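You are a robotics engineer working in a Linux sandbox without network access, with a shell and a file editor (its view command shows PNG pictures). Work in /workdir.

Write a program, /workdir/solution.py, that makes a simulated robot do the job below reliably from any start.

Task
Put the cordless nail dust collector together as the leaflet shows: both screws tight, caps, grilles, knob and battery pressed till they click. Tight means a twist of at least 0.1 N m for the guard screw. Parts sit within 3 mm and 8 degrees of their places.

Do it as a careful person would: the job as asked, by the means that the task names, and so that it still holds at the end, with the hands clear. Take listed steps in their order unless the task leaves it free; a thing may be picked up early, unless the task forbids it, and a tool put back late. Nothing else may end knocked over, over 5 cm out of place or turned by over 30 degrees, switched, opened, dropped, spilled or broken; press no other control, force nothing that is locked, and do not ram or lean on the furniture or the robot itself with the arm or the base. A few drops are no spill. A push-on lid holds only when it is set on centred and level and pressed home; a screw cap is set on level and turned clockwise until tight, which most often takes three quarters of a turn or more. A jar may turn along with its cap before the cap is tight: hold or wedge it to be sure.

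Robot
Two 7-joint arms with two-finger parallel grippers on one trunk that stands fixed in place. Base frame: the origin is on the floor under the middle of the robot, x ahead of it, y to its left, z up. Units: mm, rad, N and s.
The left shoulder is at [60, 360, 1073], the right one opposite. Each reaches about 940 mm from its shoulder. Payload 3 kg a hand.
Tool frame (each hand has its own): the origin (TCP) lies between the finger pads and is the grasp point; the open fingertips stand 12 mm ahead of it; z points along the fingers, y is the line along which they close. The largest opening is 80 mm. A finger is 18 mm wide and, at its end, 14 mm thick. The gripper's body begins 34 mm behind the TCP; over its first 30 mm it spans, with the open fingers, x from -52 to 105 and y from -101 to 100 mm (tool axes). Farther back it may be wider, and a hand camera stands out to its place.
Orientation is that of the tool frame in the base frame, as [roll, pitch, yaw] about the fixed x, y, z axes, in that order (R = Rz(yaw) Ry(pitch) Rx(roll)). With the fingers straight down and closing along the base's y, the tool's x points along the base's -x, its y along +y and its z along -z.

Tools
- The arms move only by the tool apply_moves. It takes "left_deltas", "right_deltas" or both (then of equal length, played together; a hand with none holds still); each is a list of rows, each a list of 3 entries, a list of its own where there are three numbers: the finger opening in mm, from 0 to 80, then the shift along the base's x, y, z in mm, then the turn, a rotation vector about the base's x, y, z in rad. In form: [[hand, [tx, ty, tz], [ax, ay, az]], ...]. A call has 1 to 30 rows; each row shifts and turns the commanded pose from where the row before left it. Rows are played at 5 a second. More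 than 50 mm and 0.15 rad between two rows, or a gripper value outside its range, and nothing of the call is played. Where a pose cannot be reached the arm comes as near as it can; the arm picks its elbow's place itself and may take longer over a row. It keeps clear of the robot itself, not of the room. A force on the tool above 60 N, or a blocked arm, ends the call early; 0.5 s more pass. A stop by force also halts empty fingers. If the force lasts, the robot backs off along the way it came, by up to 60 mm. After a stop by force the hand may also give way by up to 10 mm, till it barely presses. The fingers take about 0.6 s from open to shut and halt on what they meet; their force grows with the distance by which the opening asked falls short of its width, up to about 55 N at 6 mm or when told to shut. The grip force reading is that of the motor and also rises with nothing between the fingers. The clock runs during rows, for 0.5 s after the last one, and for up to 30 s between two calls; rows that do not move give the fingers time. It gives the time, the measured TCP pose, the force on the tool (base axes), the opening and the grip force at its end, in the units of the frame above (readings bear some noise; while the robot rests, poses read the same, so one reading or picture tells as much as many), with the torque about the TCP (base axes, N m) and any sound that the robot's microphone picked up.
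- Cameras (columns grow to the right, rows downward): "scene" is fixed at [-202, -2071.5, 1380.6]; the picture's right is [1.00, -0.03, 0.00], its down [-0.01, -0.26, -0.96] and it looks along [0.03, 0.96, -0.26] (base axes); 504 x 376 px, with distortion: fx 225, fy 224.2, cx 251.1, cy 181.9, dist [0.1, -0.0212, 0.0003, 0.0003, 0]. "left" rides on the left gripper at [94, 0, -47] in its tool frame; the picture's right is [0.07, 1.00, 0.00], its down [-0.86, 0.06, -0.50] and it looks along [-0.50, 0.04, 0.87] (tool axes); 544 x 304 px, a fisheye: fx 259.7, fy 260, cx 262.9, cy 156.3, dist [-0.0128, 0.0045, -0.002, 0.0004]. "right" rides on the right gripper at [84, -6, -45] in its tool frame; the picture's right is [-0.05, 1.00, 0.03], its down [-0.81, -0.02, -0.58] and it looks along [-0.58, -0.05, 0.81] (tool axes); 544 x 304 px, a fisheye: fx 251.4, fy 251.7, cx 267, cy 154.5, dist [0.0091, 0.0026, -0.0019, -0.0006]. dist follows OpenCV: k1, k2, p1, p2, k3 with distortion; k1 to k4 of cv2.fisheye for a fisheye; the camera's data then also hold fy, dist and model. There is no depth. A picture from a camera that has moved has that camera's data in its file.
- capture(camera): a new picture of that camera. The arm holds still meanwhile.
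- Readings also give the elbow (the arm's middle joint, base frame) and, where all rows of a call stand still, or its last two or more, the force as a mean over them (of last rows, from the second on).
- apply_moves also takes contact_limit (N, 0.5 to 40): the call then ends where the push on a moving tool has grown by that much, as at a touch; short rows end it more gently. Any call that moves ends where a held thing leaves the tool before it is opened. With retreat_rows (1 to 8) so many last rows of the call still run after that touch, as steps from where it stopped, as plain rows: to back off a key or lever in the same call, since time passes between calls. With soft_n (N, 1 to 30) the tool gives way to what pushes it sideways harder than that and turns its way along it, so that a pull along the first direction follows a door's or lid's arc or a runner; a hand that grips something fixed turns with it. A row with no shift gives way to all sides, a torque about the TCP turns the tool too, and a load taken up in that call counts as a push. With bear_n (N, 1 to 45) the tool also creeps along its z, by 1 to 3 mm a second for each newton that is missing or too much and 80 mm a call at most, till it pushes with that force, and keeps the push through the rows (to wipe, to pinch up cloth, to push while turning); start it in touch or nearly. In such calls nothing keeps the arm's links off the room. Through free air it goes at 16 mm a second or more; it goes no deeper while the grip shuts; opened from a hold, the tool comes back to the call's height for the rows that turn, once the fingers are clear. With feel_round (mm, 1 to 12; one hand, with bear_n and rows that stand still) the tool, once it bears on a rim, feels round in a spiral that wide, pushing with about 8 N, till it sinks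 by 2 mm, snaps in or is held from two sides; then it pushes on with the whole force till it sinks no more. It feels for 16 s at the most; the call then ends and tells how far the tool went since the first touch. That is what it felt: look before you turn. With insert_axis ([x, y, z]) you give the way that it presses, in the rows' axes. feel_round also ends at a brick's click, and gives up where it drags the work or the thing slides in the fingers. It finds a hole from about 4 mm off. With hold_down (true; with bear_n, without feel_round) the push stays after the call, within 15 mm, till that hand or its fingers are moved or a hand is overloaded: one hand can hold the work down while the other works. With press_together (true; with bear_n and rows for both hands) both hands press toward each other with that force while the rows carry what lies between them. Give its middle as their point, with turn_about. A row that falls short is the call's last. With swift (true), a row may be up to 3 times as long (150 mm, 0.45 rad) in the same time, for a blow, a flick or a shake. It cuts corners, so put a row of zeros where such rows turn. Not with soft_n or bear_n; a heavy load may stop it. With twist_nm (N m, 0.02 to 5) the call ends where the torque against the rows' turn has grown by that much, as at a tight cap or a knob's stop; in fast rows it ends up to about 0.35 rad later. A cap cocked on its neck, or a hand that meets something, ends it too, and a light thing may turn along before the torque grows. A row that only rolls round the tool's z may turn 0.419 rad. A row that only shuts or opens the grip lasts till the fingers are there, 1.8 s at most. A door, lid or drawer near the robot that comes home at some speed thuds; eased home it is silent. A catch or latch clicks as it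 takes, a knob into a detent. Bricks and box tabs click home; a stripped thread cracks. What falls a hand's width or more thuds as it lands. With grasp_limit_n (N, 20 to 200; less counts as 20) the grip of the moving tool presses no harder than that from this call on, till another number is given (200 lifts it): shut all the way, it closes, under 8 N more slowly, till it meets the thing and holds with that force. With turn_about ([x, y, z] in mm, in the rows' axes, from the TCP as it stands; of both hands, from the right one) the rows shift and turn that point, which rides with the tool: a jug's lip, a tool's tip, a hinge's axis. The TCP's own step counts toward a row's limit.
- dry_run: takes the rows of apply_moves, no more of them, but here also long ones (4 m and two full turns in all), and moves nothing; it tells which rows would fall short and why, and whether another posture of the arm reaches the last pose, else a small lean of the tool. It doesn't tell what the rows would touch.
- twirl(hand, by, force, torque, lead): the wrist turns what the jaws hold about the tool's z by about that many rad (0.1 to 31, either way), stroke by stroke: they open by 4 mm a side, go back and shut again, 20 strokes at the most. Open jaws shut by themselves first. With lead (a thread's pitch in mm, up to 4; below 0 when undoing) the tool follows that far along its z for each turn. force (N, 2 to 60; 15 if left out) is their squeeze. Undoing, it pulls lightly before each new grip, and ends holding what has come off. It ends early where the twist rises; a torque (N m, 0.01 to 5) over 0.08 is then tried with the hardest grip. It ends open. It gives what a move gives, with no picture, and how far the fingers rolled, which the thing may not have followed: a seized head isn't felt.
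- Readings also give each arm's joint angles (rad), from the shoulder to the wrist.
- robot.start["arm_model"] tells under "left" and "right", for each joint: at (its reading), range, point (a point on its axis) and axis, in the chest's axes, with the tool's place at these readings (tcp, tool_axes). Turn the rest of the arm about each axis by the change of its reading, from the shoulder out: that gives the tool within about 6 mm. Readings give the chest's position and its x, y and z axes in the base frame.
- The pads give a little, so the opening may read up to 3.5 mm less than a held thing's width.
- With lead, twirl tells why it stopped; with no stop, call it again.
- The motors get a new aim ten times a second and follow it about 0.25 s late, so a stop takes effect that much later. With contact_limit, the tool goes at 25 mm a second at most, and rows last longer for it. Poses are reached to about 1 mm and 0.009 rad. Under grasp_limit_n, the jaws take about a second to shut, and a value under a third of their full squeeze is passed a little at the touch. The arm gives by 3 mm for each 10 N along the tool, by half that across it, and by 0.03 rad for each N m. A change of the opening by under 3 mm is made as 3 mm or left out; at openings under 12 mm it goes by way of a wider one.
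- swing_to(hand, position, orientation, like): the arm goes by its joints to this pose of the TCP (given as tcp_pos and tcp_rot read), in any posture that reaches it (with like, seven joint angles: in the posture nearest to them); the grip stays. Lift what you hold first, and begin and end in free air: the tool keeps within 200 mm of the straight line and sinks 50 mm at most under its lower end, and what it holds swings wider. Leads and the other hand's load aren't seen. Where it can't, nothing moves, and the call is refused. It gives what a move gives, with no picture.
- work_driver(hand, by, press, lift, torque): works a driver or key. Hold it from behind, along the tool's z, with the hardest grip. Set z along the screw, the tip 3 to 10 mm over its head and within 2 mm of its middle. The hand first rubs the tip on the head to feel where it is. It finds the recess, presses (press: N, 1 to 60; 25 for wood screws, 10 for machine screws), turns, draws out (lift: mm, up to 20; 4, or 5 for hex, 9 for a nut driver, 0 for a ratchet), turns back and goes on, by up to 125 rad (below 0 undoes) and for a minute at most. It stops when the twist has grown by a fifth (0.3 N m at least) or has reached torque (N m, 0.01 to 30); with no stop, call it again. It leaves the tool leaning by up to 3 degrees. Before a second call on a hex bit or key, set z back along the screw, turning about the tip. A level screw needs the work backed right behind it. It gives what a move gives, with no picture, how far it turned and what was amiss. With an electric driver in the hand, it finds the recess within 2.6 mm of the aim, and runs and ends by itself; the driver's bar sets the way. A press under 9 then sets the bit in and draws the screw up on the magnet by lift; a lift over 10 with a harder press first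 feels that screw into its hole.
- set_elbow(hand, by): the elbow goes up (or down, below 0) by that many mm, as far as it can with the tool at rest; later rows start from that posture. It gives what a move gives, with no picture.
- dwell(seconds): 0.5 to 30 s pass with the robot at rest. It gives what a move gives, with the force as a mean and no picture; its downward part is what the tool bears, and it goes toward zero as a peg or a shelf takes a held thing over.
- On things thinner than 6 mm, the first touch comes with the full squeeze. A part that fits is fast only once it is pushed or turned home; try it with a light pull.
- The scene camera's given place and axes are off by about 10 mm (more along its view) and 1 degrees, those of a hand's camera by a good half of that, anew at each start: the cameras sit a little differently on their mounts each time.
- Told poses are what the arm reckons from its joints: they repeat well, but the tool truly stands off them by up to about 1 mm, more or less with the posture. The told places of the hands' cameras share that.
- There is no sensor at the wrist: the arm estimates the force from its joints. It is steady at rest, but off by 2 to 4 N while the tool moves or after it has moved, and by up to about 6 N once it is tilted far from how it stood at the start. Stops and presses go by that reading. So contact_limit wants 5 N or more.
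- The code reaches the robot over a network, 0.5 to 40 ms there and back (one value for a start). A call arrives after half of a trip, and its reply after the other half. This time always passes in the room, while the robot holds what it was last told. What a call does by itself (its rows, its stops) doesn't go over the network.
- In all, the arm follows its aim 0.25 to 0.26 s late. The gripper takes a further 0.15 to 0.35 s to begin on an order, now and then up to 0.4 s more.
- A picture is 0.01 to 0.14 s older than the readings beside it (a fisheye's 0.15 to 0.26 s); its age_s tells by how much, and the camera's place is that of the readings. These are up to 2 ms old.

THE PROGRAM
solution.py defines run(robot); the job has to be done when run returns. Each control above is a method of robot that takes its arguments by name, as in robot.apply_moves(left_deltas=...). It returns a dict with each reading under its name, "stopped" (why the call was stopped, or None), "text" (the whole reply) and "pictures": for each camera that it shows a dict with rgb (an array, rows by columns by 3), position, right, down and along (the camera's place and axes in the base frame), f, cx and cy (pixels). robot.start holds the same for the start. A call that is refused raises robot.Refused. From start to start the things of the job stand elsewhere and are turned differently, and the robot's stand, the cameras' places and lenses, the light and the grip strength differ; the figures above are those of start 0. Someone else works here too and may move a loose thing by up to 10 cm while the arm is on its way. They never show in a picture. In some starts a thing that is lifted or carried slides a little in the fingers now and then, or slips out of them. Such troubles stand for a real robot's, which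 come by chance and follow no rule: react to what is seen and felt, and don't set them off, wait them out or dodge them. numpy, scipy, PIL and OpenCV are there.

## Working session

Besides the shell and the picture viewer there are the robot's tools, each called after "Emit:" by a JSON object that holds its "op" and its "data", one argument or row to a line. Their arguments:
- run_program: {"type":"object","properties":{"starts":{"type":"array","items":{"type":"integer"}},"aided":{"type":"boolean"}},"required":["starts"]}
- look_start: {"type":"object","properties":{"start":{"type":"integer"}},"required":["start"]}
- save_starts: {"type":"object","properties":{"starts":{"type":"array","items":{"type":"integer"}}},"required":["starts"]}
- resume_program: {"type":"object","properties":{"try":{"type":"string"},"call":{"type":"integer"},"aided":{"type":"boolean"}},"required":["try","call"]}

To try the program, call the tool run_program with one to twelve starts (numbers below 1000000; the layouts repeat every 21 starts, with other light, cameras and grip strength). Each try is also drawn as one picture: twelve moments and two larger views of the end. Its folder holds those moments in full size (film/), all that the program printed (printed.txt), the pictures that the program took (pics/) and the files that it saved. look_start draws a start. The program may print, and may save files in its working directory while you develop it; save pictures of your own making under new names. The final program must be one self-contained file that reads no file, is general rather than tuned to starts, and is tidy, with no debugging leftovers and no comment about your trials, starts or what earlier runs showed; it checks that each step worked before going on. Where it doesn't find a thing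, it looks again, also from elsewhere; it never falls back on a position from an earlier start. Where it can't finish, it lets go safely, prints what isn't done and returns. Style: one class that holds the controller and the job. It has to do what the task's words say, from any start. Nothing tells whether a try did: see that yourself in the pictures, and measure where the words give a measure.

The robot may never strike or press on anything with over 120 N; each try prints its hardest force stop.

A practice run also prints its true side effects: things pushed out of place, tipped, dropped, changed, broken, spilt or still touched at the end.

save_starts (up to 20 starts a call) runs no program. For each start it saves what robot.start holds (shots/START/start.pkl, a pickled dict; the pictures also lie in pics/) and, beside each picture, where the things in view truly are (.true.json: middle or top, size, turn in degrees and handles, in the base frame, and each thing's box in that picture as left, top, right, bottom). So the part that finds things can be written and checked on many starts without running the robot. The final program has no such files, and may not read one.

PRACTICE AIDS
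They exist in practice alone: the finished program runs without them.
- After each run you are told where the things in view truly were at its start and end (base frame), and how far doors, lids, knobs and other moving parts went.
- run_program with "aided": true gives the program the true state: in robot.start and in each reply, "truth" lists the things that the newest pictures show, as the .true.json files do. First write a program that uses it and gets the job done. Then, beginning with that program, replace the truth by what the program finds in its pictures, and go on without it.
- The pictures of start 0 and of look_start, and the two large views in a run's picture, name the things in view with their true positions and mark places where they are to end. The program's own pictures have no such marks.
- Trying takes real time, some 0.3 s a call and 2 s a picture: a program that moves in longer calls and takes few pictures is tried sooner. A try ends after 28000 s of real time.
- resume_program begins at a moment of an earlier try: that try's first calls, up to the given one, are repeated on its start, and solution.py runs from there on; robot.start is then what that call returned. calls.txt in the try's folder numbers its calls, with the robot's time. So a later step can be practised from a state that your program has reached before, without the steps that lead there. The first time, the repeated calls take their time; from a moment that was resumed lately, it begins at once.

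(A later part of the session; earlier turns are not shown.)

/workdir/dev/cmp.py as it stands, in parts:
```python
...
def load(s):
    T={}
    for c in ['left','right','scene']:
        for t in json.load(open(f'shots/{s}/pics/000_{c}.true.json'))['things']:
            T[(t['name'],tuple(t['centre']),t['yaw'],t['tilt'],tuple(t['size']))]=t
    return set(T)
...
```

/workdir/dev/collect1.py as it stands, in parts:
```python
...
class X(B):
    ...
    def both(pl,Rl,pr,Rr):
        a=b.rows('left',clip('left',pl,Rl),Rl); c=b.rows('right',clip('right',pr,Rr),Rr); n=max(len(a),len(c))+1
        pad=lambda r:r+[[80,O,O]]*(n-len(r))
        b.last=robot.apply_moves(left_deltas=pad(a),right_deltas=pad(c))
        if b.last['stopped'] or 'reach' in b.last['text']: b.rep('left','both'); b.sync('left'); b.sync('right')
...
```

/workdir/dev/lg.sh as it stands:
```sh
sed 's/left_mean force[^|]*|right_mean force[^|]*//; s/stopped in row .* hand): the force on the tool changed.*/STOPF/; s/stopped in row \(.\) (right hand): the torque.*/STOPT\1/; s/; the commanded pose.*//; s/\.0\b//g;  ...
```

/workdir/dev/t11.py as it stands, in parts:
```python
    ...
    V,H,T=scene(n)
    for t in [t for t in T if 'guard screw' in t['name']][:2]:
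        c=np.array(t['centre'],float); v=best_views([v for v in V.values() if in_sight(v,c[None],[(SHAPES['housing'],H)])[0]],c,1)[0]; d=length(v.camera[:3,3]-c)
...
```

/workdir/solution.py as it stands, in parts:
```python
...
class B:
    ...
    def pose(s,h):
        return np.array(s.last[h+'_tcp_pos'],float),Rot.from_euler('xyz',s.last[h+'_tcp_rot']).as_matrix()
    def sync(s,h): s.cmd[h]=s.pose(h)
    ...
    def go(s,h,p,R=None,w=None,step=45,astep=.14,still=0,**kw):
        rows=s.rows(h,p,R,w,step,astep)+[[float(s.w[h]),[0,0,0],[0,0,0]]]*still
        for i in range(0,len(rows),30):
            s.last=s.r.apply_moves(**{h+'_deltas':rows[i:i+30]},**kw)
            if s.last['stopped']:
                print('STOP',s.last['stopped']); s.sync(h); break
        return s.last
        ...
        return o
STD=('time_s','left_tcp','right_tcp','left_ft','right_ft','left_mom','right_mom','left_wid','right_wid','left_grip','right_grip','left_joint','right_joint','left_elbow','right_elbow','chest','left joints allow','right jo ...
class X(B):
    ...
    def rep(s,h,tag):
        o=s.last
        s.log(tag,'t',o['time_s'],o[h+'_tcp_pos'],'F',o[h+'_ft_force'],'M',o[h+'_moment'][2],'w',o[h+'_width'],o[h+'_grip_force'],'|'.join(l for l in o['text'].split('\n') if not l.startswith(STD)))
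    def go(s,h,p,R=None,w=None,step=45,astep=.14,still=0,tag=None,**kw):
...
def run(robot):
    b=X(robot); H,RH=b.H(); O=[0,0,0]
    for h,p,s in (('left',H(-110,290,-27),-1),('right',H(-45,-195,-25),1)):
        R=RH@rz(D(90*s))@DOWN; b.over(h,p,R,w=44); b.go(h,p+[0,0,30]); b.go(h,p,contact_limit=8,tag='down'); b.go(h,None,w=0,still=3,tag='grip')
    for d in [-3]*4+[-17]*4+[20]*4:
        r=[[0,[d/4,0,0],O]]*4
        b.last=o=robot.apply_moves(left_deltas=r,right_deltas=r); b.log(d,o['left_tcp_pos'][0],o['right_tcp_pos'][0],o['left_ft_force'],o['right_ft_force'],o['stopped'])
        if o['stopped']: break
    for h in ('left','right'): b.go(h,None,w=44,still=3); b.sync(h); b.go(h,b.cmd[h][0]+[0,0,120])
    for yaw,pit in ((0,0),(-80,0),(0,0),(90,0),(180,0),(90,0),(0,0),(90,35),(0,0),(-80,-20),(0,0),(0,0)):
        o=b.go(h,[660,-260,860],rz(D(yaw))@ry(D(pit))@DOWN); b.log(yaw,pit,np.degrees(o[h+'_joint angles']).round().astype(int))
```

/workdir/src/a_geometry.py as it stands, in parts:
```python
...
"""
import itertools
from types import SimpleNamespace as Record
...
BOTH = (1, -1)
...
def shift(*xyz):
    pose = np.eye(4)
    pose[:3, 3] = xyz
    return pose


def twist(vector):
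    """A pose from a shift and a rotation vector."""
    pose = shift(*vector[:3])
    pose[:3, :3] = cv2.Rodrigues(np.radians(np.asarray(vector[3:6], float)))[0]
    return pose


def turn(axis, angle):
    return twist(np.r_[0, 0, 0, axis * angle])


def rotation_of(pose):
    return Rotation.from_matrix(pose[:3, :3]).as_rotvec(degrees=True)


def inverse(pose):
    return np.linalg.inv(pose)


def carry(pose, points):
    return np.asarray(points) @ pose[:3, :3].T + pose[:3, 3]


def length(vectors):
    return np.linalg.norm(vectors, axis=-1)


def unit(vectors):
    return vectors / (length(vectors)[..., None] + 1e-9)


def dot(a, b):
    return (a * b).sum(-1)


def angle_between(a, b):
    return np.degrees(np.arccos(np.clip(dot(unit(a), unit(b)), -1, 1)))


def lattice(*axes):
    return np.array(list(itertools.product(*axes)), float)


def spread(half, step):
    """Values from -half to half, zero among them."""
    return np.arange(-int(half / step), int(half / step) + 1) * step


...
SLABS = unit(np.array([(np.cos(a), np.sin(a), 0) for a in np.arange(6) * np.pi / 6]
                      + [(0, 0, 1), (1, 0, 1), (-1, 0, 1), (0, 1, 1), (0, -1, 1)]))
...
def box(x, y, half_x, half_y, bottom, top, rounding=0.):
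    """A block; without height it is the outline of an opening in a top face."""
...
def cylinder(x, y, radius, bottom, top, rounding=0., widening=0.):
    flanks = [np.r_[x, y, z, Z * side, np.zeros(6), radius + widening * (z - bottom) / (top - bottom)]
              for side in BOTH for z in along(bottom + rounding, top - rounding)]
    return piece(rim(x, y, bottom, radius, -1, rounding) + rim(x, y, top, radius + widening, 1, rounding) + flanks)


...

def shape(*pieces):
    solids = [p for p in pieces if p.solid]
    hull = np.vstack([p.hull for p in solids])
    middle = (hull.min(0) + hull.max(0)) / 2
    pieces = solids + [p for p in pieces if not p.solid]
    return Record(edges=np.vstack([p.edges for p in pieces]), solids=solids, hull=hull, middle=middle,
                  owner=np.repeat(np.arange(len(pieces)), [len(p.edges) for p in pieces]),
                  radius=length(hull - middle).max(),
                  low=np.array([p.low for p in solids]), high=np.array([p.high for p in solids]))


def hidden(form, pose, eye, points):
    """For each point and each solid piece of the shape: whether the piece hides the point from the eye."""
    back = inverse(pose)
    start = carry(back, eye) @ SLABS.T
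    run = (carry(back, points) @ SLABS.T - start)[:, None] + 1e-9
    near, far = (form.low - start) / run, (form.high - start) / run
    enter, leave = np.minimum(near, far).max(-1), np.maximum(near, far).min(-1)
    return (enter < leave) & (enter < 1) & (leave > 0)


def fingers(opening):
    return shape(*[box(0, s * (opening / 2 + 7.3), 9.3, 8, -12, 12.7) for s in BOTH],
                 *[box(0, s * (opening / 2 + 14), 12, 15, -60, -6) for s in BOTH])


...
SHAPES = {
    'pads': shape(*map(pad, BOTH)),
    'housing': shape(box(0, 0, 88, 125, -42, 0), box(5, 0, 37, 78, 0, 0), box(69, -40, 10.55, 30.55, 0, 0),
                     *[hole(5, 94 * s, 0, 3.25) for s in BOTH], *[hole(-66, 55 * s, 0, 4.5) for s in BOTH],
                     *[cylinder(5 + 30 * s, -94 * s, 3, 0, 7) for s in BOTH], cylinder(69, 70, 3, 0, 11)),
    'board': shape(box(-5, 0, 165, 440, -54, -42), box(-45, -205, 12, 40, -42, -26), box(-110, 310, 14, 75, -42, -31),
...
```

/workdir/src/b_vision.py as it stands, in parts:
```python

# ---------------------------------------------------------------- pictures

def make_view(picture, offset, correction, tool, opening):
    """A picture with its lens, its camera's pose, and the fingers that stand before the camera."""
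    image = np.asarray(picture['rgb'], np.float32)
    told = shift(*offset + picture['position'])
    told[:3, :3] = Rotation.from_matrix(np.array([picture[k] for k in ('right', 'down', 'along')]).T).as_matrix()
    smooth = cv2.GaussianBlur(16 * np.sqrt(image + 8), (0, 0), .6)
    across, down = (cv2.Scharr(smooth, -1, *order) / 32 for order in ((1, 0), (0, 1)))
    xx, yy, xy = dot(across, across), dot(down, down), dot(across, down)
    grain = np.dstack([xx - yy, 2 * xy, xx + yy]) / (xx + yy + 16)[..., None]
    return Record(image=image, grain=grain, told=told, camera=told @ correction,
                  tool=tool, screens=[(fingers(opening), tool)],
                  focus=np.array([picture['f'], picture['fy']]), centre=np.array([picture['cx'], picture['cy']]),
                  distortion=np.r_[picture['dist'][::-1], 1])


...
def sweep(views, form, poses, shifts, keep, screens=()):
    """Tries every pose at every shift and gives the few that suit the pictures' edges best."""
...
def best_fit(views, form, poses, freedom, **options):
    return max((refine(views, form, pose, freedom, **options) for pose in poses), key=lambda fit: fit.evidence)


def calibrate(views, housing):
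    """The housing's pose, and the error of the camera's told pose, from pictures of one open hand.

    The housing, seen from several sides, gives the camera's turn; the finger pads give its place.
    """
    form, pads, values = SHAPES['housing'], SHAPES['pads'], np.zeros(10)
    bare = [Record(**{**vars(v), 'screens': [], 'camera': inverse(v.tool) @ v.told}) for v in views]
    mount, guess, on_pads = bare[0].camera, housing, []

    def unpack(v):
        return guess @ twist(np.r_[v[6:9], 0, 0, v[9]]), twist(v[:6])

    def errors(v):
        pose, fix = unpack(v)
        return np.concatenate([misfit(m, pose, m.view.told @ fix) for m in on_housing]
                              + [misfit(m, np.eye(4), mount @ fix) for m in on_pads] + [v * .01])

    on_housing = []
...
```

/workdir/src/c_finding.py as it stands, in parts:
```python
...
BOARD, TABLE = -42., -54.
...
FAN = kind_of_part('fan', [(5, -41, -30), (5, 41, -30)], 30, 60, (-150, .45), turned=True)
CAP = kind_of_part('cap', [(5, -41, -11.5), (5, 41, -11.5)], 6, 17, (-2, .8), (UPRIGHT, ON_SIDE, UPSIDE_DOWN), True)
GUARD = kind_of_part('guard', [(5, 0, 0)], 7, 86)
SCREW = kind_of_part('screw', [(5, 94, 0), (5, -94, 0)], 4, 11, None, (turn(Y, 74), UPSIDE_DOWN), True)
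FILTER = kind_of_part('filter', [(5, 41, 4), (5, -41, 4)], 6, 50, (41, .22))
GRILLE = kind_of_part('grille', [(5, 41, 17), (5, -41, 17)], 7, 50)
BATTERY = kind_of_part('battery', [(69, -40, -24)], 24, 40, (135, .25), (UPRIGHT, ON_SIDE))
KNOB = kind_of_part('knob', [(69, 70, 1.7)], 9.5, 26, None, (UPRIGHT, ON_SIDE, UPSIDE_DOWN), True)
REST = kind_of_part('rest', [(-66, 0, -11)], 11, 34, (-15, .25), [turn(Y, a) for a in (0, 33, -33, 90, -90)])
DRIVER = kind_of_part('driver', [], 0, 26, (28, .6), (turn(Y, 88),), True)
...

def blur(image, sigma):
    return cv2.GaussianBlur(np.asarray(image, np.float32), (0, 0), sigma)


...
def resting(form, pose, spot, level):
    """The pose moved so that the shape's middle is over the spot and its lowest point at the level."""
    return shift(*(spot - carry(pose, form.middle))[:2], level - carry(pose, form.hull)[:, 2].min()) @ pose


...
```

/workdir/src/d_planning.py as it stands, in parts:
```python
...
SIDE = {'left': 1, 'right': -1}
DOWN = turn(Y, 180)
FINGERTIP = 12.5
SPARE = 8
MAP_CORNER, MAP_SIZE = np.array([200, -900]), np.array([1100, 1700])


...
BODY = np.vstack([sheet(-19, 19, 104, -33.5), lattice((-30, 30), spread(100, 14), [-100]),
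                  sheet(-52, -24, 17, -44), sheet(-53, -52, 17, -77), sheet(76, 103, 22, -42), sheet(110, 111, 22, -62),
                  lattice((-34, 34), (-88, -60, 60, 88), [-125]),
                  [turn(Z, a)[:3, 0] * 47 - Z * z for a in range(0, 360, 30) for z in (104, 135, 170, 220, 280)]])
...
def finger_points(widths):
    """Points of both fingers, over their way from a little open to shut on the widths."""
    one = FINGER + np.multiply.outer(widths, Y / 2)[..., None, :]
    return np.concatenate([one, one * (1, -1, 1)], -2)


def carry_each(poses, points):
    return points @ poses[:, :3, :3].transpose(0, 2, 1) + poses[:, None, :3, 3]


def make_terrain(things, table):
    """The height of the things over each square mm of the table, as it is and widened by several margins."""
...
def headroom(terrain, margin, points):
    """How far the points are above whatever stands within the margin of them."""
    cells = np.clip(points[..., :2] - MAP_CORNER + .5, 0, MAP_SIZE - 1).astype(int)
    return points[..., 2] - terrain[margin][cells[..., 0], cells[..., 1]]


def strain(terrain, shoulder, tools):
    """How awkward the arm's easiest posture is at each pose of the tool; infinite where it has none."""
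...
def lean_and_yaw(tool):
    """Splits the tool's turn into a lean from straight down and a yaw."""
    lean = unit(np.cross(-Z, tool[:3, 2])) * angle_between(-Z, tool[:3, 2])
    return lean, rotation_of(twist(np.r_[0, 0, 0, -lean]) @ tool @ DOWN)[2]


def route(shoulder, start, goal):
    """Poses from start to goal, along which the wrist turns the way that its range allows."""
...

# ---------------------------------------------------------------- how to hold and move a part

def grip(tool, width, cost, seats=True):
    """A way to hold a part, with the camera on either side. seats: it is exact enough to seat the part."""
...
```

View /workdir/v/a.png

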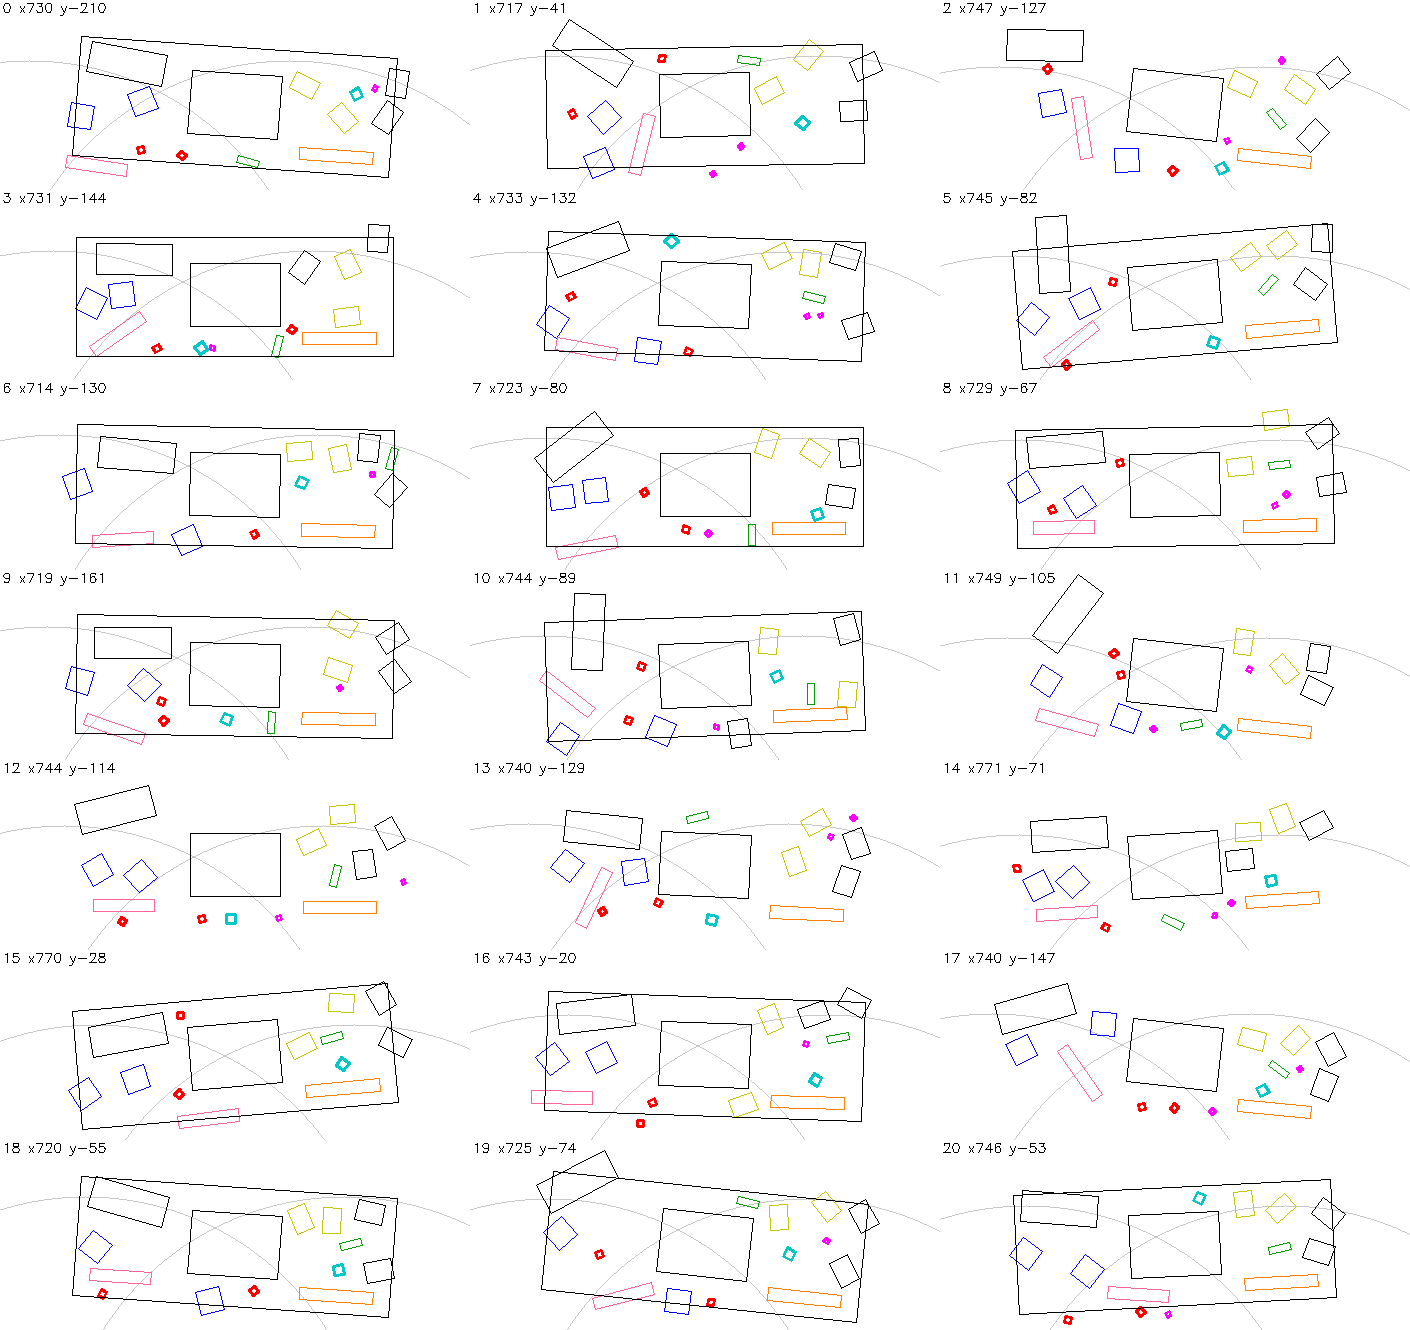

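```bash
cd /workdir && python3 - <<'E'
import re
p='src/a_geometry.py'; s=open(p).read()
s=s.replace('''def shape(*pieces):
    solids = [p for p in pieces if p.solid]
    hull = np.vstack([p.hull for p in solids])
    middle = (hull.min(0) + hull.max(0)) / 2
    pieces = solids + [p for p in pieces if not p.solid]
    return Record(edges=np.vstack([p.edges for p in pieces]), solids=solids, hull=hull, middle=middle,
''','''def altered(record, **changes):
    return Record(**{**vars(record), **changes})


def filling(*sizes):
    """A block that hides what is behind it and shows no edges of its own."""
    return altered(box(*sizes), edges=np.zeros((0, 13)))


def shape(*pieces):
    solids = [p for p in pieces if p.solid]
    hull = np.vstack([p.hull for p in solids])
    middle = (hull.min(0) + hull.max(0)) / 2
    pieces = solids + [p for p in pieces if not p.solid]
    return Record(edges=np.vstack([p.edges for p in pieces]), pieces=pieces, solids=solids, hull=hull, middle=middle,
''')
s=s.replace('''def hidden(form''','''def joined(members):
    """One shape from several, each shifted to its place."""
    return shape(*[altered(p, edges=p.edges + np.r_[place, np.zeros(10)], hull=p.hull + place,
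                           low=p.low + SLABS @ place, high=p.high + SLABS @ place)
                   for form, place in members for p in form.pieces])


def hidden(form''')
s=s.replace('''    'housing': shape(box(0, 0, 88, 125, -42, 0), box(5, 0, 37, 78, 0, 0), box(69, -40, 10.55, 30.55, 0, 0),
''','''    'housing': shape(altered(box(0, 0, 88, 125, -42, 0), solid=False), filling(0, 0, 88, 125, -42, -30),
                     filling(-60, 0, 28, 125, -42, 0), filling(65, 0, 23, 125, -42, 0),
                     *[filling(0, 101.5 * s, 88, 23.5, -42, 0) for s in BOTH],
                     box(5, 0, 37, 78, 0, 0), box(69, -40, 10.55, 30.55, 0, 0),
                     *[cylinder(5, 41 * s, 3, -30, -6) for s in BOTH],
''')
open(p,'w').write(s)
p='src/b_vision.py'; s=open(p).read()
s=s.replace('''def make_view(picture, offset, correction, tool, opening):
    """A picture with its lens, its camera's pose, and the fingers that stand before the camera."""
    image = np.asarray(picture['rgb'], np.float32)
    told = shift(*offset + picture['position'])
    told[:3, :3] = Rotation.from_matrix(np.array([picture[k] for k in ('right', 'down', 'along')]).T).as_matrix()
''','''def told_pose(picture):
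    pose = shift(*picture['position'])
    pose[:3, :3] = Rotation.from_matrix(np.array([picture[k] for k in ('right', 'down', 'along')]).T).as_matrix()
    return pose


def make_view(picture, hand, opening):
    """A picture with its lens, its camera's pose, and the fingers that stand before the camera."""
    image = np.asarray(picture['rgb'], np.float32)
    told = shift(*hand.offset) @ told_pose(picture)
    tool = told @ inverse(hand.mount)
''').replace("camera=told @ correction,\n                  tool","camera=told @ hand.correction,\n                  tool")
s=s.replace("def calibrate(views, housing):","def calibrate(views, housing, level=None):").replace('''the finger pads give its place.
''','''the finger pads give its place.
    level is the height of the housing's top, where it has been felt.
''').replace("Record(**{**vars(v), 'screens': [], 'camera': inverse(v.tool) @ v.told})","altered(v, screens=[], camera=inverse(v.tool) @ v.told)")
s=s.replace("for m in on_pads] + [v * .01])","for m in on_pads]\n                              + [v * .01, np.full(100, pose[2, 3] - level if level else 0) * .3])")
open(p,'w').write(s)
p='src/c_finding.py'; s=open(p).read()
s=s.replace('''def blur(image''','''def find_housing(view, level):
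    """The housing in a picture from high above."""
    poses = [shift(x, y, level) @ turn(Z, yaw) for x in (690, 770) for y in spread(200, 80) + view.camera[1, 3]
             for yaw in spread(14, 2)]
    poses = sweep([view], SHAPES['housing'], poses, lattice(spread(40, 3), spread(40, 3), [0]), 4)
    return best_fit([view], SHAPES['housing'], poses, (20, 20, 20, .5, .5, 5), reaches=(6, 4, 2.5, 1.5))


def find_leaflet(views, housing):
    """The leaflet's pose. It leans back behind the board."""
    screens = [(SHAPES['housing'], housing)]
    poses = [housing @ shift(200, y, -50) @ turn(Z, yaw) @ turn(Y, -55) for y in spread(140, 70) for yaw in spread(16, 2)]
    poses = sweep(views, SHAPES['leaflet'], poses, lattice(spread(36, 2), spread(36, 3), [0]), 6, screens)
    return best_fit(views, SHAPES['leaflet'], poses, (10, 10, 1, .1, 1, 3), screens=screens).pose


def levelled(pose):
    return shift(*pose[:3, 3]) @ turn(Z, np.degrees(np.arctan2(pose[1, 0], pose[0, 0])))


def blur(image''')
open(p,'w').write(s)
p='src/d_planning.py'; s=open(p).read()
s=s.replace('''

# ---------------------------------------------------------------- how to hold''','''

def flight(terrain, shoulder, start, goal, points, floor):
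    """Poses that take the points, which ride on the tool, up, over the floor and all things, and down to the goal."""
    tools = route(shoulder, start, goal)
    bow = np.sin(np.linspace(0, np.pi, len(tools)))[:, None] * unit(shoulder[:2] - tools[:, :2, 3])
    for inward in (0, 25, 50, 90, -50, 0):
        way = tools.copy()
        way[:, :2, 3] += inward * bow
        swept = carry_each(way, points)
        room = np.minimum(headroom(terrain, 15, swept) - 14, swept[..., 2] - floor).min(1)
        way[:, 2, 3] = np.maximum(way[:, 2, 3], (way[:, 2, 3] - room).max())
        if np.isfinite(strain(terrain, shoulder, way[4:-1:4])).all():
            break
    return [way[0]] * int(way[0, 2, 3] > start[2, 3]) + [*way[::4], way[-1], goal]


def steps(start, goal, stride=48., swing=8.4):
    """Evenly spaced poses after start up to goal."""
    change = np.r_[goal[:3, 3] - start[:3, 3], rotation_of(goal @ inverse(start))]
    count = int(max(length(change[:3]) / stride, length(change[3:]) / swing)) + 1
    return [shift(*start[:3, 3]) @ twist(change * k / count) @ shift(*-start[:3, 3]) @ start for k in range(1, count + 1)]


def within_reach(terrain, shoulder, tool):
    """The tool's pose, drawn toward the shoulder until the arm gets there with ease."""
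    inward = unit((shoulder - tool[:3, 3]) * (1, 1, 0))
    tools = np.array([shift(*inward * distance) @ tool for distance in range(0, 250, 10)])
    return tools[(strain(terrain, shoulder, tools) + np.arange(len(tools))).argmin()]


def viewpoints(terrain, shoulders, target, floor, distances=(60, 80, 100, 130)):
    """An arm, and two poses of its tool side by side from which its camera has a clear, close look at the target."""
    options = lattice((0, 15, 30), range(0, 360, 20), (60, 25, -20), distances)
    tools = np.array([shift(*target) @ turn(Y, -lean) @ turn(Z, yaw) @ DOWN @ shift(-ahead, 0, -distance)
                      for lean, yaw, ahead, distance in options])
    pairs = [tools @ shift(0, 40 * side, 0) for side in BOTH]
    costs = np.tile(options @ (.02, 0, -.015, .04), (len(shoulders), 1))
    for poses in pairs:
        swept = carry_each(poses, np.vstack([BODY, finger_points(80)]))
        rays = target + (carry_each(poses, CAMERA[None]) - target) * np.linspace(.3, 1, 12)[:, None]
        clear = (headroom(terrain, 15, swept).min(1) > 14) & (swept[..., 2].min(1) > floor)
        costs += np.where(clear, 0, np.inf) + sum(2 * (headroom(terrain, m, rays).min(1) < 0) for m in (0, 9, 15))
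        costs += [strain(terrain, shoulder, poses) / 3 for shoulder in shoulders]
    arm, best = np.unravel_index(costs.argmin(), costs.shape)
    return Record(cost=costs.min(), arm=arm, tools=[poses[best] for poses in pairs])


# ---------------------------------------------------------------- how to hold''')
s=s.replace("SPARE = 8\n","SPARE = 8\nCAMERA = np.array([88, 0, -45])\n")
open(p,'w').write(s)
E
cat > src/e_job.py <<'E'


# ---------------------------------------------------------------- the controller and the job

PARTS = (FAN, CAP, GUARD, SCREW, FILTER, GRILLE, BATTERY, KNOB, REST)
SEARCH_ORDER = (DRIVER, REST, FAN, BATTERY, FILTER, GUARD, GRILLE, CAP, KNOB, SCREW)
SURVEY = ((-96, 360, 155, 0, 14), (-96, 110, 135, 0, 15), (0, 53, 130, 90, 12), (81, 110, 130, 170, 19), (67, 360, 145, 165, 24))


class Setback(Exception):
    """A step did not go as planned."""


class Assembler:
    """Drives the two arms, keeps track of where everything is, and builds the dust collector."""

    def __init__(self, robot):
        self.robot, self.reading, self.sounds = robot, robot.start, []
        self.hands = [Record(name=name, side=side, offset=np.zeros(3), correction=np.eye(4), opening=80., load=None,
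                             shoulder=robot.start['chest position'] + np.array([60., 360 * side, 0]),
                             parking=shift(500, 470 * side, 1080) @ DOWN) for name, side in SIDE.items()]
        for hand in self.hands:
            hand.aim = self.tool(hand)
            hand.mount = inverse(hand.aim) @ told_pose(robot.start['pictures'][hand.name])
            hand.posture = self.read(hand, 'joint angles')
        self.shoulders = [hand.shoulder for hand in self.hands]
        self.housing = self.board = self.leaflet = None
        self.parts, self.map = [], Record(key=None)

    # ------------------------------------------------------------ moving

    def read(self, hand, name):
        return np.array(self.reading[f'{hand.name}_{name}'], float)

    def tool(self, hand):
        pose = shift(*self.read(hand, 'tcp_pos') + hand.offset)
        pose[:3, :3] = Rotation.from_euler('xyz', self.read(hand, 'tcp_rot')).as_matrix()
        return pose

    def rows(self, hand, poses):
        rows = []
        for pose in poses:
            rows.append([float(hand.opening), (pose - hand.aim)[:3, 3].tolist(),
                         np.radians(rotation_of(pose @ inverse(hand.aim))).tolist()])
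            hand.aim = pose
        return rows

    def play(self, *tracks, **options):
        """Plays the rows of one hand or of both. Tells whether they were played to the end."""
        for first in range(0, len(tracks[0][1]), 30):
            self.reading = self.robot.apply_moves(
                **{f'{hand.name}_deltas': rows[first:first + 30] for hand, rows in tracks}, **options)
            text, stopped = self.reading['text'], self.reading['stopped']
            self.sounds += re.findall('snap|click|pop|crack', ' '.join(re.findall('heard:.*', text)))
            if stopped or 'out of reach' in text or 'bear_n' in options:
                for hand, _ in tracks:
                    hand.aim = self.tool(hand)
                if 'left the tool' in text:
                    raise Setback('it slipped out of the fingers')
                return False
        return True

    def move(self, hand, *goals, stride=48.):
        """Goes through free air by way of the goals and comes to rest. Tells whether the tool got there."""
        rows = [row for goal in (*goals, goals[-1]) for row in self.rows(hand, steps(hand.aim, goal, stride))]
        self.play((hand, rows))
        error = inverse(goals[-1]) @ self.tool(hand)
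        hand.aim = shift(*.35 * (self.tool(hand) - hand.aim)[:3, 3]) @ hand.aim
        return length(error[:3, 3]) < 5 and length(rotation_of(error)) < 2.5

    def lower(self, hand, distance, stride=5., limit=8):
        """Goes straight down until the tool meets something. Tells how much of the distance is left."""
        goal = shift(0, 0, -distance) @ hand.aim
        if not self.play((hand, self.rows(hand, steps(hand.aim, goal, stride))), contact_limit=limit):
            hand.aim = shift(0, 0, (hand.aim - goal)[2, 3]) @ goal
        return (self.tool(hand) - goal)[2, 3]

    def set_fingers(self, hand, opening, **options):
        hand.opening = min(opening, 80)
        self.play((hand, self.rows(hand, [hand.aim] * 2)), **options)

    def fly(self, hand, goal):
        points = [BODY, finger_points(self.read(hand, 'width')), finger_points(hand.opening)]
        if hand.load:
            points.append(carry(hand.load.held, hand.load.kind.form.hull[::3]))
        return self.move(hand, *flight(self.terrain(), hand.shoulder, hand.aim, goal, np.vstack(points), self.ceiling()))

    def unwind(self, hand):
        """Brings the arm to its parking place in its first posture."""
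        self.move(hand, shift(0, 0, max(self.ceiling() + 170 - hand.aim[2, 3], 0)) @ hand.aim)
        self.reading = self.robot.swing_to(
            hand=hand.name, position=hand.parking[:3, 3].tolist(), orientation=[np.pi, 0, np.pi], like=hand.posture.tolist())
        hand.aim = self.tool(hand)

    def park(self, hand):
        if length((hand.aim - hand.parking)[:3, 3]) > 10:
            if not self.fly(hand, hand.parking) or np.abs(self.read(hand, 'joint angles') - hand.posture).max() > 1.5:
                self.unwind(hand)

    def travel(self, hand, goal, alone=True):
        """Takes the hand over all things to the goal, with the other hand out of the way."""
        if alone:
            self.park(self.other(hand))
        if not self.fly(hand, goal):
            self.unwind(hand)
            if not self.fly(hand, goal):
                raise Setback('the arm does not get there')

    def other(self, hand):
        return self.hands[hand is self.hands[0]]

    # ------------------------------------------------------------ what stands where

    def assembly(self):
        """The shape of the housing with the parts that are on it."""
        return joined([(SHAPES['housing'], np.zeros(3))] + [(p.kind.form, p.seat[:3, 3]) for p in self.parts if p.fitted])

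    def loose(self, *without):
        away = [id(part) for part in (*without, *(hand.load for hand in self.hands))]
        return [part for part in self.parts if not part.fitted and id(part) not in away]

    def things(self, *without):
        fixed = [(self.assembly(), self.housing), (SHAPES['blocks'], self.board), (SHAPES['leaflet'], self.leaflet)]
        return [(form, pose) for form, pose in fixed if pose is not None] + [(p.kind.form, p.pose) for p in self.loose(*without)]

    def terrain(self, *without):
        things = self.things(*without) + [(SHAPES['board'], self.board)] if self.board is not None else []
        key = [(len(form.hull), pose.round(1).tolist()) for form, pose in things]
        if key != self.map.key:
            self.map = Record(key=key, terrain=make_terrain(things, self.board[2, 3] + TABLE if things else 0))
        return self.map.terrain

    def ceiling(self):
        """A height that no loose part reaches."""
        return self.shoulders[0][2] - 150 if self.board is None else self.board[2, 3] + 8

    # ------------------------------------------------------------ looking

    def look(self, hand):
        picture = self.robot.capture(camera=hand.name)['pictures'][hand.name]
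        return make_view(picture, hand, self.read(hand, 'width'))

    def look_from(self, hand, tool):
        hand.opening = 80
        self.travel(hand, tool)
        return self.look(hand)

    def overview(self):
        """Finds the housing roughly."""
        for hand, y in ((self.hands[1], -130), (self.hands[0], 60), (self.hands[1], -300), (self.hands[0], 250)):
            view = self.look_from(hand, shift(560, y, hand.shoulder[2] - 15) @ DOWN)
            fit = find_housing(view, hand.shoulder[2] - 300)
            note('overview', fit.share, fit.pose[:3, 3])  #D
            if fit.share > .4:
                self.housing = self.board = levelled(fit.pose)
                self.leaflet = find_leaflet([view], self.housing)
                return
        raise Setback('the housing is not to be seen')

    def look_around(self, hand):
        """Pictures of the hand's half of the board from the front, the side and the back."""
        tools = [self.board @ shift(x, y * hand.side, z) @ turn(Z, -yaw * hand.side) @ turn(Y, pitch) @ DOWN
                 for x, y, z, yaw, pitch in SURVEY]
        return [self.look_from(hand, within_reach(self.terrain(), hand.shoulder, tool)) for tool in tools]

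    def feel_level(self, hand):
        """The height of the housing's top, by a touch of the fingertips on its bare front part."""
        hand.opening = 14
        self.travel(hand, self.housing @ shift(-60, 0, FINGERTIP + 22) @ DOWN)
        self.lower(hand, 17)
        if self.lower(hand, 15, stride=1, limit=6) < 3:
            raise Setback('the housing is not where it was seen')
        return self.tool(hand)[2, 3] - FINGERTIP

    def survey(self):
        """Measures the housing with each hand, sets both to the same frame, and finds all other things."""
        self.overview()
        views = []
        for hand in self.hands[::-1]:
            own = [self.look_from(hand, self.board @ shift(-170, 150 * hand.side, 250) @ DOWN)] + self.look_around(hand)
            self.housing = calibrate(own, self.housing)[0]
            note('calibrated', hand.name, housing=self.housing)  #D
            self.housing, hand.correction = calibrate(own, self.housing, self.feel_level(hand))
            note('felt', hand.name, housing=self.housing)  #D
            if views:
                hand.offset = (self.board - self.housing)[:3, 3]
                hand.aim = shift(*hand.offset) @ hand.aim
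            self.housing = self.board = shift(*hand.offset) @ self.housing
            views += [altered(view, camera=shift(*hand.offset) @ view.camera) for view in own]
        self.leaflet = find_leaflet([view for view in views if view.camera[0, 2] > .2], self.housing)
        note('leaflet', (inverse(self.housing) @ self.leaflet)[:3, 3])  #D
        return views

    def close_views(self, spot, **options):
        plan = viewpoints(self.terrain(), self.shoulders, spot, self.ceiling(), **options)
        if not np.isfinite(plan.cost):
            raise Setback('there is no room to look')
        return [self.look_from(self.hands[plan.arm], tool) for tool in plan.tools]
E
sed -i 's/^import itertools$/import itertools\nimport re/' src/a_geometry.py
cat > dev/wrap.py <<'E'

# ======================= DEV WRAPPER
import pickle, time, os, traceback
np.set_printoptions(precision=1, suppress=True, linewidth=200)
cv2.setNumThreads(1)
KINDS = {k.name: k for k in (FAN, CAP, GUARD, SCREW, FILTER, GRILLE, BATTERY, KNOB, REST, DRIVER)}
NAMES={'fan':'fan wheel','cap':'hub cap','guard':'fan guard','screw':'guard screw','filter':'filter cartridge','grille':'filter grille','battery':'battery pack','knob':'speed knob','rest':'wrist rest','driver':'cross screwdriver','housing':'dust collector housing','board':'dust collector board','leaflet':'dust collector leaflet'}
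STD=('time_s','left_tcp','right_tcp','left_ft','right_ft','left_mom','right_mom','left_wid','right_wid','left_grip','right_grip','left_joint','right_joint','left_elbow','right_elbow','chest','left joints allow','right joints allow','left_mean','right_mean')
DEV = Record(log=None, calls=0, truth=[], t0=time.time(), sim=0, pic=None)
class Pk(pickle.Pickler):
    def persistent_id(s, o):
        if isinstance(o, Record) and KINDS.get(getattr(o, 'name', None)) is o: return o.name
class Up(pickle.Unpickler):
    def persistent_load(s, n): return KINDS[n]
def dump(o, f):
    with open(f, 'wb') as h: Pk(h).dump(o)
def undump(f): return Up(open(f, 'rb')).load()
def fmt(a):
    if isinstance(a, (float, np.floating)): return '%.2f' % a
    if isinstance(a, np.ndarray) and a.shape == (4, 4): return '<%s %s %.0f>' % (a[:3, 3].round(), lean_and_yaw(a)[0][:2].round(), lean_and_yaw(a)[1])
    if isinstance(a, Record): return getattr(a, 'name', None) or (a.kind.name if hasattr(a, 'kind') else '.')
    return str(a)
def versus(name, pose, truth=None):
    c = carry(pose, SHAPES[name].middle); T = [t for t in (truth or DEV.truth) if t['name'] == NAMES[name]]
    if not T: return '%s@%s t%.0f' % (name, c, angle_between(pose[:3, 2], Z))
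    t = min(T, key=lambda t: length(c - t['centre']))
    return '%s@%s err%s t%.0f/%d' % (name, c.round(), c - t['centre'], angle_between(pose[:3, 2], Z), t['tilt'])
def note(*a, **k):
    if DEV.log: print('#%d' % DEV.calls, *map(fmt, a), *[versus(n, p) for n, p in k.items()], file=DEV.log, flush=True)
class Proxy:
    def __init__(s, robot): s.r = robot; s.start = robot.start; s.Refused = robot.Refused
    def __getattr__(s, name):
        def call(**k):
            t = time.time(); o = getattr(s.r, name)(**k); DEV.calls += 1
            if name == 'capture':
                DEV.truth = o.get('truth') or []; DEV.pic = dict(o['pictures'][k['camera']])
            elif name != 'dry_run':
                h = k.get('hand') or ('left' if 'left_deltas' in k else 'right'); DEV.sim = o['time_s']
                txt = '|'.join(l for l in o['text'].split('\n') if not l.startswith(STD))
                txt = re.sub(r'stopped in row (\d+).*?the force on the tool changed[^|]*', r'TOUCH\1', txt); txt = re.sub(r'stops so far[^|]*', '', txt)
                print('  %d %s%s n%d t%.0f/%.0f' % (DEV.calls, h[0], '' if name == 'apply_moves' else ' ' + name, len(k.get(h + '_deltas', ())), o['time_s'], time.time() - DEV.t0), np.array(o[h + '_tcp_pos']), 'F', np.array(o[h + '_ft_force']).round(), 'M%.2f' % o[h + '_moment'][2],
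                      'w%.1f/%.0f' % (o[h + '_width'], o[h + '_grip_force']), *['%s=%s' % (a[:5], b) for a, b in k.items() if np.isscalar(b) and a != 'hand'], txt[:260], file=DEV.log, flush=True)
            return o
        return call
def pack(v): return dict(vars(altered(v, image=v.image.astype(np.uint8), grain=None, screens=None, colour=None)), opening=v.opening)
def unpack(d):
    image = d['image'].astype(np.float32); smooth = cv2.GaussianBlur(16 * np.sqrt(image + 8), (0, 0), .6)
    across, down = (cv2.Scharr(smooth, -1, *order) / 32 for order in ((1, 0), (0, 1)))
    xx, yy, xy = dot(across, across), dot(down, down), dot(across, down)
    v = Record(**{**d, 'image': image, 'grain': np.dstack([xx - yy, 2 * xy, xx + yy]) / (xx + yy + 16)[..., None], 'screens': [(fingers(d['opening']), d['tool'])]}); del v.colour
    return v
_look = Assembler.look
def look(self, hand):
    v = _look(self, hand); v.opening = float(self.read(hand, 'width')); v.truth = DEV.truth; v.call = DEV.calls; v.hand = hand.name
    dump((pack(v), state(self)), 'v%04d.pk' % DEV.calls); return v
Assembler.look = look
def state(self): return {k: v for k, v in vars(self).items() if k not in ('robot', 'map', 'views')}
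def checkpoint(self, tag):
    dump(state(self), 'ck%04d.pk' % DEV.calls); note('=====', tag)
def restore(f, robot=None):
    a = Assembler.__new__(Assembler); vars(a).update(undump(f) if isinstance(f, str) else f); a.robot = robot; a.map = Record(key=None); a.views = []
    return a
def run(robot):
    DEV.log = open('log.txt', 'w')
    if RESUME:
        a = restore('/workdir/runs/%s/ck%04d.pk' % RESUME, Proxy(robot)); DEV.calls = RESUME[1]
    else: a = Assembler(Proxy(robot))
    try: MAIN(a)
    except Exception: print(traceback.format_exc()[-600:]); note(traceback.format_exc())
    print('sim %.0f real %.0f cpu %.0f calls %d' % (DEV.sim, time.time() - DEV.t0, time.process_time(), DEV.calls))
RESUME = None
def MAIN(a): a.work()
E
cat > dev/build.py <<'E'
"""build.py final | build.py [main.py] [try call]"""
import sys,glob,re
src=''.join(open(f).read() for f in sorted(glob.glob('/workdir/src/*.py'))); a=sys.argv[1:]
if a==['final']: src=re.sub(r'(?m)^.*  #D\n','',src)
else:
    src+=open('/workdir/dev/wrap.py').read()
    if a and a[0].endswith('.py'): src+=open(a.pop(0)).read()
    if a: src+='RESUME=(%r,%s)\n'%(a[0],a[1])
compile(src,'solution.py','exec'); open('/workdir/solution.py','w').write(src); print(src.count('\n'),'lines')
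E
cat > dev/m_collect.py <<'E'
def MAIN(a):
    views=a.survey(); dump(([pack(v) for v in views],state(a)),'survey.pk'); T=[]
    for v in views:
        for t in v.truth:
            if not any(u['name']==t['name'] and length(np.subtract(u['centre'],t['centre']))<9 for u in T): T.append(t)
    for n,k in KINDS.items():
        for t in T:
            if t['name']==NAMES[n]: a.parts.append(Record(kind=k,fitted=False,pose=resting(k.form,turn(Z,t['yaw']+90*(k is not DRIVER))@k.attitudes[0],np.array(t['centre']),a.board[2,3]+BOARD),t=t))
    out=[]
    for p in sorted([p for p in a.parts if p.kind.name in('screw','cap','knob','battery','rest','driver')],key=lambda p:-p.pose[1,3]):
        try: out.append((p.kind,p.t,[v.call for v in a.close_views(np.array(p.t['centre']))]))
        except Setback as e: note('SETBACK',p,e)
    dump(out,'close.pk')
E
python3 dev/build.py dev/m_collect.py
mv dev/off.py dev/off_old.py
cat > dev/off.py <<'E'
"""offline helpers"""
import glob,sys
exec(''.join(open(f).read() for f in sorted(glob.glob('/workdir/src/*.py')))+open('/workdir/dev/wrap.py').read())
np.set_printoptions(precision=2,suppress=True,linewidth=170)
def rundir(n,r='*'): return sorted(glob.glob('/workdir/runs/%s_start%s'%(r,n)))[-1]
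def view(d,call):
    v,s=undump('%s/v%04d.pk'%(d if '/' in d else '/workdir/runs/'+d,call)); return unpack(v),restore(s)
def surveyed(n):
    d=os.path.dirname(sorted(glob.glob('/workdir/runs/*_start%d/close.pk'%n))[-1]); V,s=undump(d+'/survey.pk'); return d,[unpack(v) for v in V],restore(s)
def truths(views):
    T=[]
    for v in views[::-1]:
        for t in v.truth:
            if not any(u['name']==t['name'] and length(np.subtract(u['centre'],t['centre']))<9 for u in T): T.append(t)
    return T
E
sed -n '/^def show/,/^    cv2.putText/p' dev/off_old.py >> dev/off.py
cat > /tmp/t.py <<'E'
exec(open('/workdir/dev/off.py').read())
H=shift(740,-100,773); SH=np.array([[60,360,1073.],[60,-360,1073]])
t=time.time(); ter=make_terrain([(SHAPES['housing'],H),(SHAPES['board'],H),(SHAPES['leaflet'],H@shift(200,0,-50)@turn(Y,-55))],719); print(time.time()-t)
t=time.time(); p=viewpoints(ter,SH,carry(H,(140,50,-38)),781); print(time.time()-t,p.cost,p.arm,fmt(p.tools[0]))
t=time.time(); w=flight(ter,SH[1],shift(500,-470,1080)@DOWN,shift(500,-460,1080)@DOWN,np.vstack([BODY,finger_points(np.array(80.))]),781); print(time.time()-t,len(w))
E
python3 /tmp/t.py
```

```text
1173 lines
0.2687995433807373
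0.11957931518554688 3.6007076192883187 1 <[ 813. -108.  821.] [ -0. -15.] -160>
0.001088857650756836 4
```

Emit:
{"op": "run_program", "data": {
  "starts": [4,15],
  "aided": true
}}

```text
start 4: the program ran to its end; ended at 137 s after 68 calls; force stops 0; side effects: none; picture: runs/028_start4/film.png
truly, at the start (base frame, mm): fan guard middle [859.0, 193.0, 751.0], turned -69.0 degrees; fan wheel middle [659.0, 290.0, 748.0], turned 146.0 degrees; filter cartridge middle [841.0, -332.0, 749.0], turned 27.0 degrees; fan wheel middle [577.0, 27.0, 748.0], turned -9.0 degrees; filter cartridge middle [821.0, -425.0, 749.0], turned 81.0 degrees; wrist rest middle [583.0, 198.0, 756.0], turned 80.0 degrees; hub cap middle [575.0, -86.0, 744.0], turned -113.0 degrees; guard screw middle [676.0, -453.0, 744.0], turned -76.0 degrees; filter grille middle [839.0, -522.0, 745.0], turned 163.0 degrees; hub cap middle [728.0, 240.0, 744.0], turned 120.0 degrees; guard screw middle [674.0, -416.0, 744.0], turned -62.0 degrees; filter grille middle [647.0, -557.0, 745.0], turned 18.0 degrees; speed knob middle [882.0, -39.0, 747.0], turned 137.0 degrees; battery pack middle [726.0, -435.0, 749.0], turned -102.0 degrees; dust collector housing middle [733.0, -132.0, 766.0], turned -92.0 degrees; dust collector board middle [728.0, -132.0, 741.0], turned -92.0 degrees
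truly, at the end (base frame, mm): fan guard middle [859.0, 193.0, 751.0], turned -69.0 degrees; fan wheel middle [659.0, 290.0, 748.0], turned 146.0 degrees; filter cartridge middle [841.0, -332.0, 749.0], turned 27.0 degrees; fan wheel middle [577.0, 27.0, 748.0], turned -9.0 degrees; filter cartridge middle [821.0, -425.0, 749.0], turned 81.0 degrees; wrist rest middle [583.0, 198.0, 756.0], turned 80.0 degrees; hub cap middle [575.0, -86.0, 744.0], turned -113.0 degrees; guard screw middle [677.0, -453.0, 744.0], turned -36.0 degrees; filter grille middle [839.0, -522.0, 745.0], turned 163.0 degrees; hub cap middle [728.0, 240.0, 744.0], turned 120.0 degrees; guard screw middle [673.0, -417.0, 744.0], turned -102.0 degrees; filter grille middle [647.0, -557.0, 745.0], turned 18.0 degrees; speed knob middle [882.0, -39.0, 747.0], turned 137.0 degrees; battery pack middle [726.0, -435.0, 749.0], turned -102.0 degrees; cross screwdriver middle [603.0, -418.0, 755.0], turned -92.0 degrees; dust collector housing middle [733.0, -132.0, 766.0], turned -92.0 degrees
sim 137 real 179 cpu 26 calls 68

start 15: the program ran to its end; ended at 141 s after 67 calls; force stops 0; side effects: none; picture: runs/028_start15/film.png
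truly, at the start (base frame, mm): fan guard middle [825.0, 268.0, 734.0], turned -79.0 degrees; fan wheel middle [663.0, 389.0, 731.0], turned 34.0 degrees; filter cartridge middle [795.0, -214.0, 732.0], turned 26.0 degrees; fan wheel middle [702.0, 248.0, 731.0], turned -161.0 degrees; filter cartridge middle [915.0, -323.0, 732.0], turned 177.0 degrees; wrist rest middle [593.0, 45.0, 739.0], turned 97.0 degrees; hub cap middle [661.0, 127.0, 727.0], turned 137.0 degrees; filter grille middle [928.0, -434.0, 728.0], turned -60.0 degrees; hub cap middle [880.0, 124.0, 727.0], turned -89.0 degrees; filter grille middle [805.0, -474.0, 726.0], turned 155.0 degrees; speed knob middle [744.0, -327.0, 730.0], turned 144.0 degrees; battery pack middle [817.0, -297.0, 745.0], turned 104.0 degrees; cross screwdriver middle [678.0, -328.0, 738.0], turned -85.0 degrees; dust collector housing middle [770.0, -28.0, 749.0], turned -85.0 degrees; dust collector board middle [765.0, -29.0, 724.0], turned -85.0 degrees
truly, at the end (base frame, mm): fan guard middle [825.0, 268.0, 734.0], turned -79.0 degrees; filter cartridge middle [795.0, -214.0, 732.0], turned 26.0 degrees; filter cartridge middle [915.0, -323.0, 732.0], turned 177.0 degrees; wrist rest middle [593.0, 45.0, 739.0], turned 97.0 degrees; hub cap middle [661.0, 127.0, 727.0], turned 137.0 degrees; guard screw middle [714.0, -251.0, 727.0], turned -120.0 degrees; filter grille middle [928.0, -434.0, 728.0], turned -60.0 degrees; hub cap middle [880.0, 124.0, 727.0], turned -89.0 degrees; guard screw middle [732.0, -363.0, 727.0], turned -84.0 degrees; filter grille middle [805.0, -474.0, 726.0], turned 155.0 degrees; speed knob middle [744.0, -327.0, 730.0], turned 144.0 degrees; battery pack middle [817.0,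 -297.0, 745.0], turned 104.0 degrees; cross screwdriver middle [678.0, -328.0, 738.0], turned -85.0 degrees; dust collector housing middle [770.0, -28.0, 749.0], turned -85.0 degrees; dust collector board middle [765.0, -29.0, 724.0], turned -85.0 degrees
sim 141 real 173 cpu 26 calls 67
```

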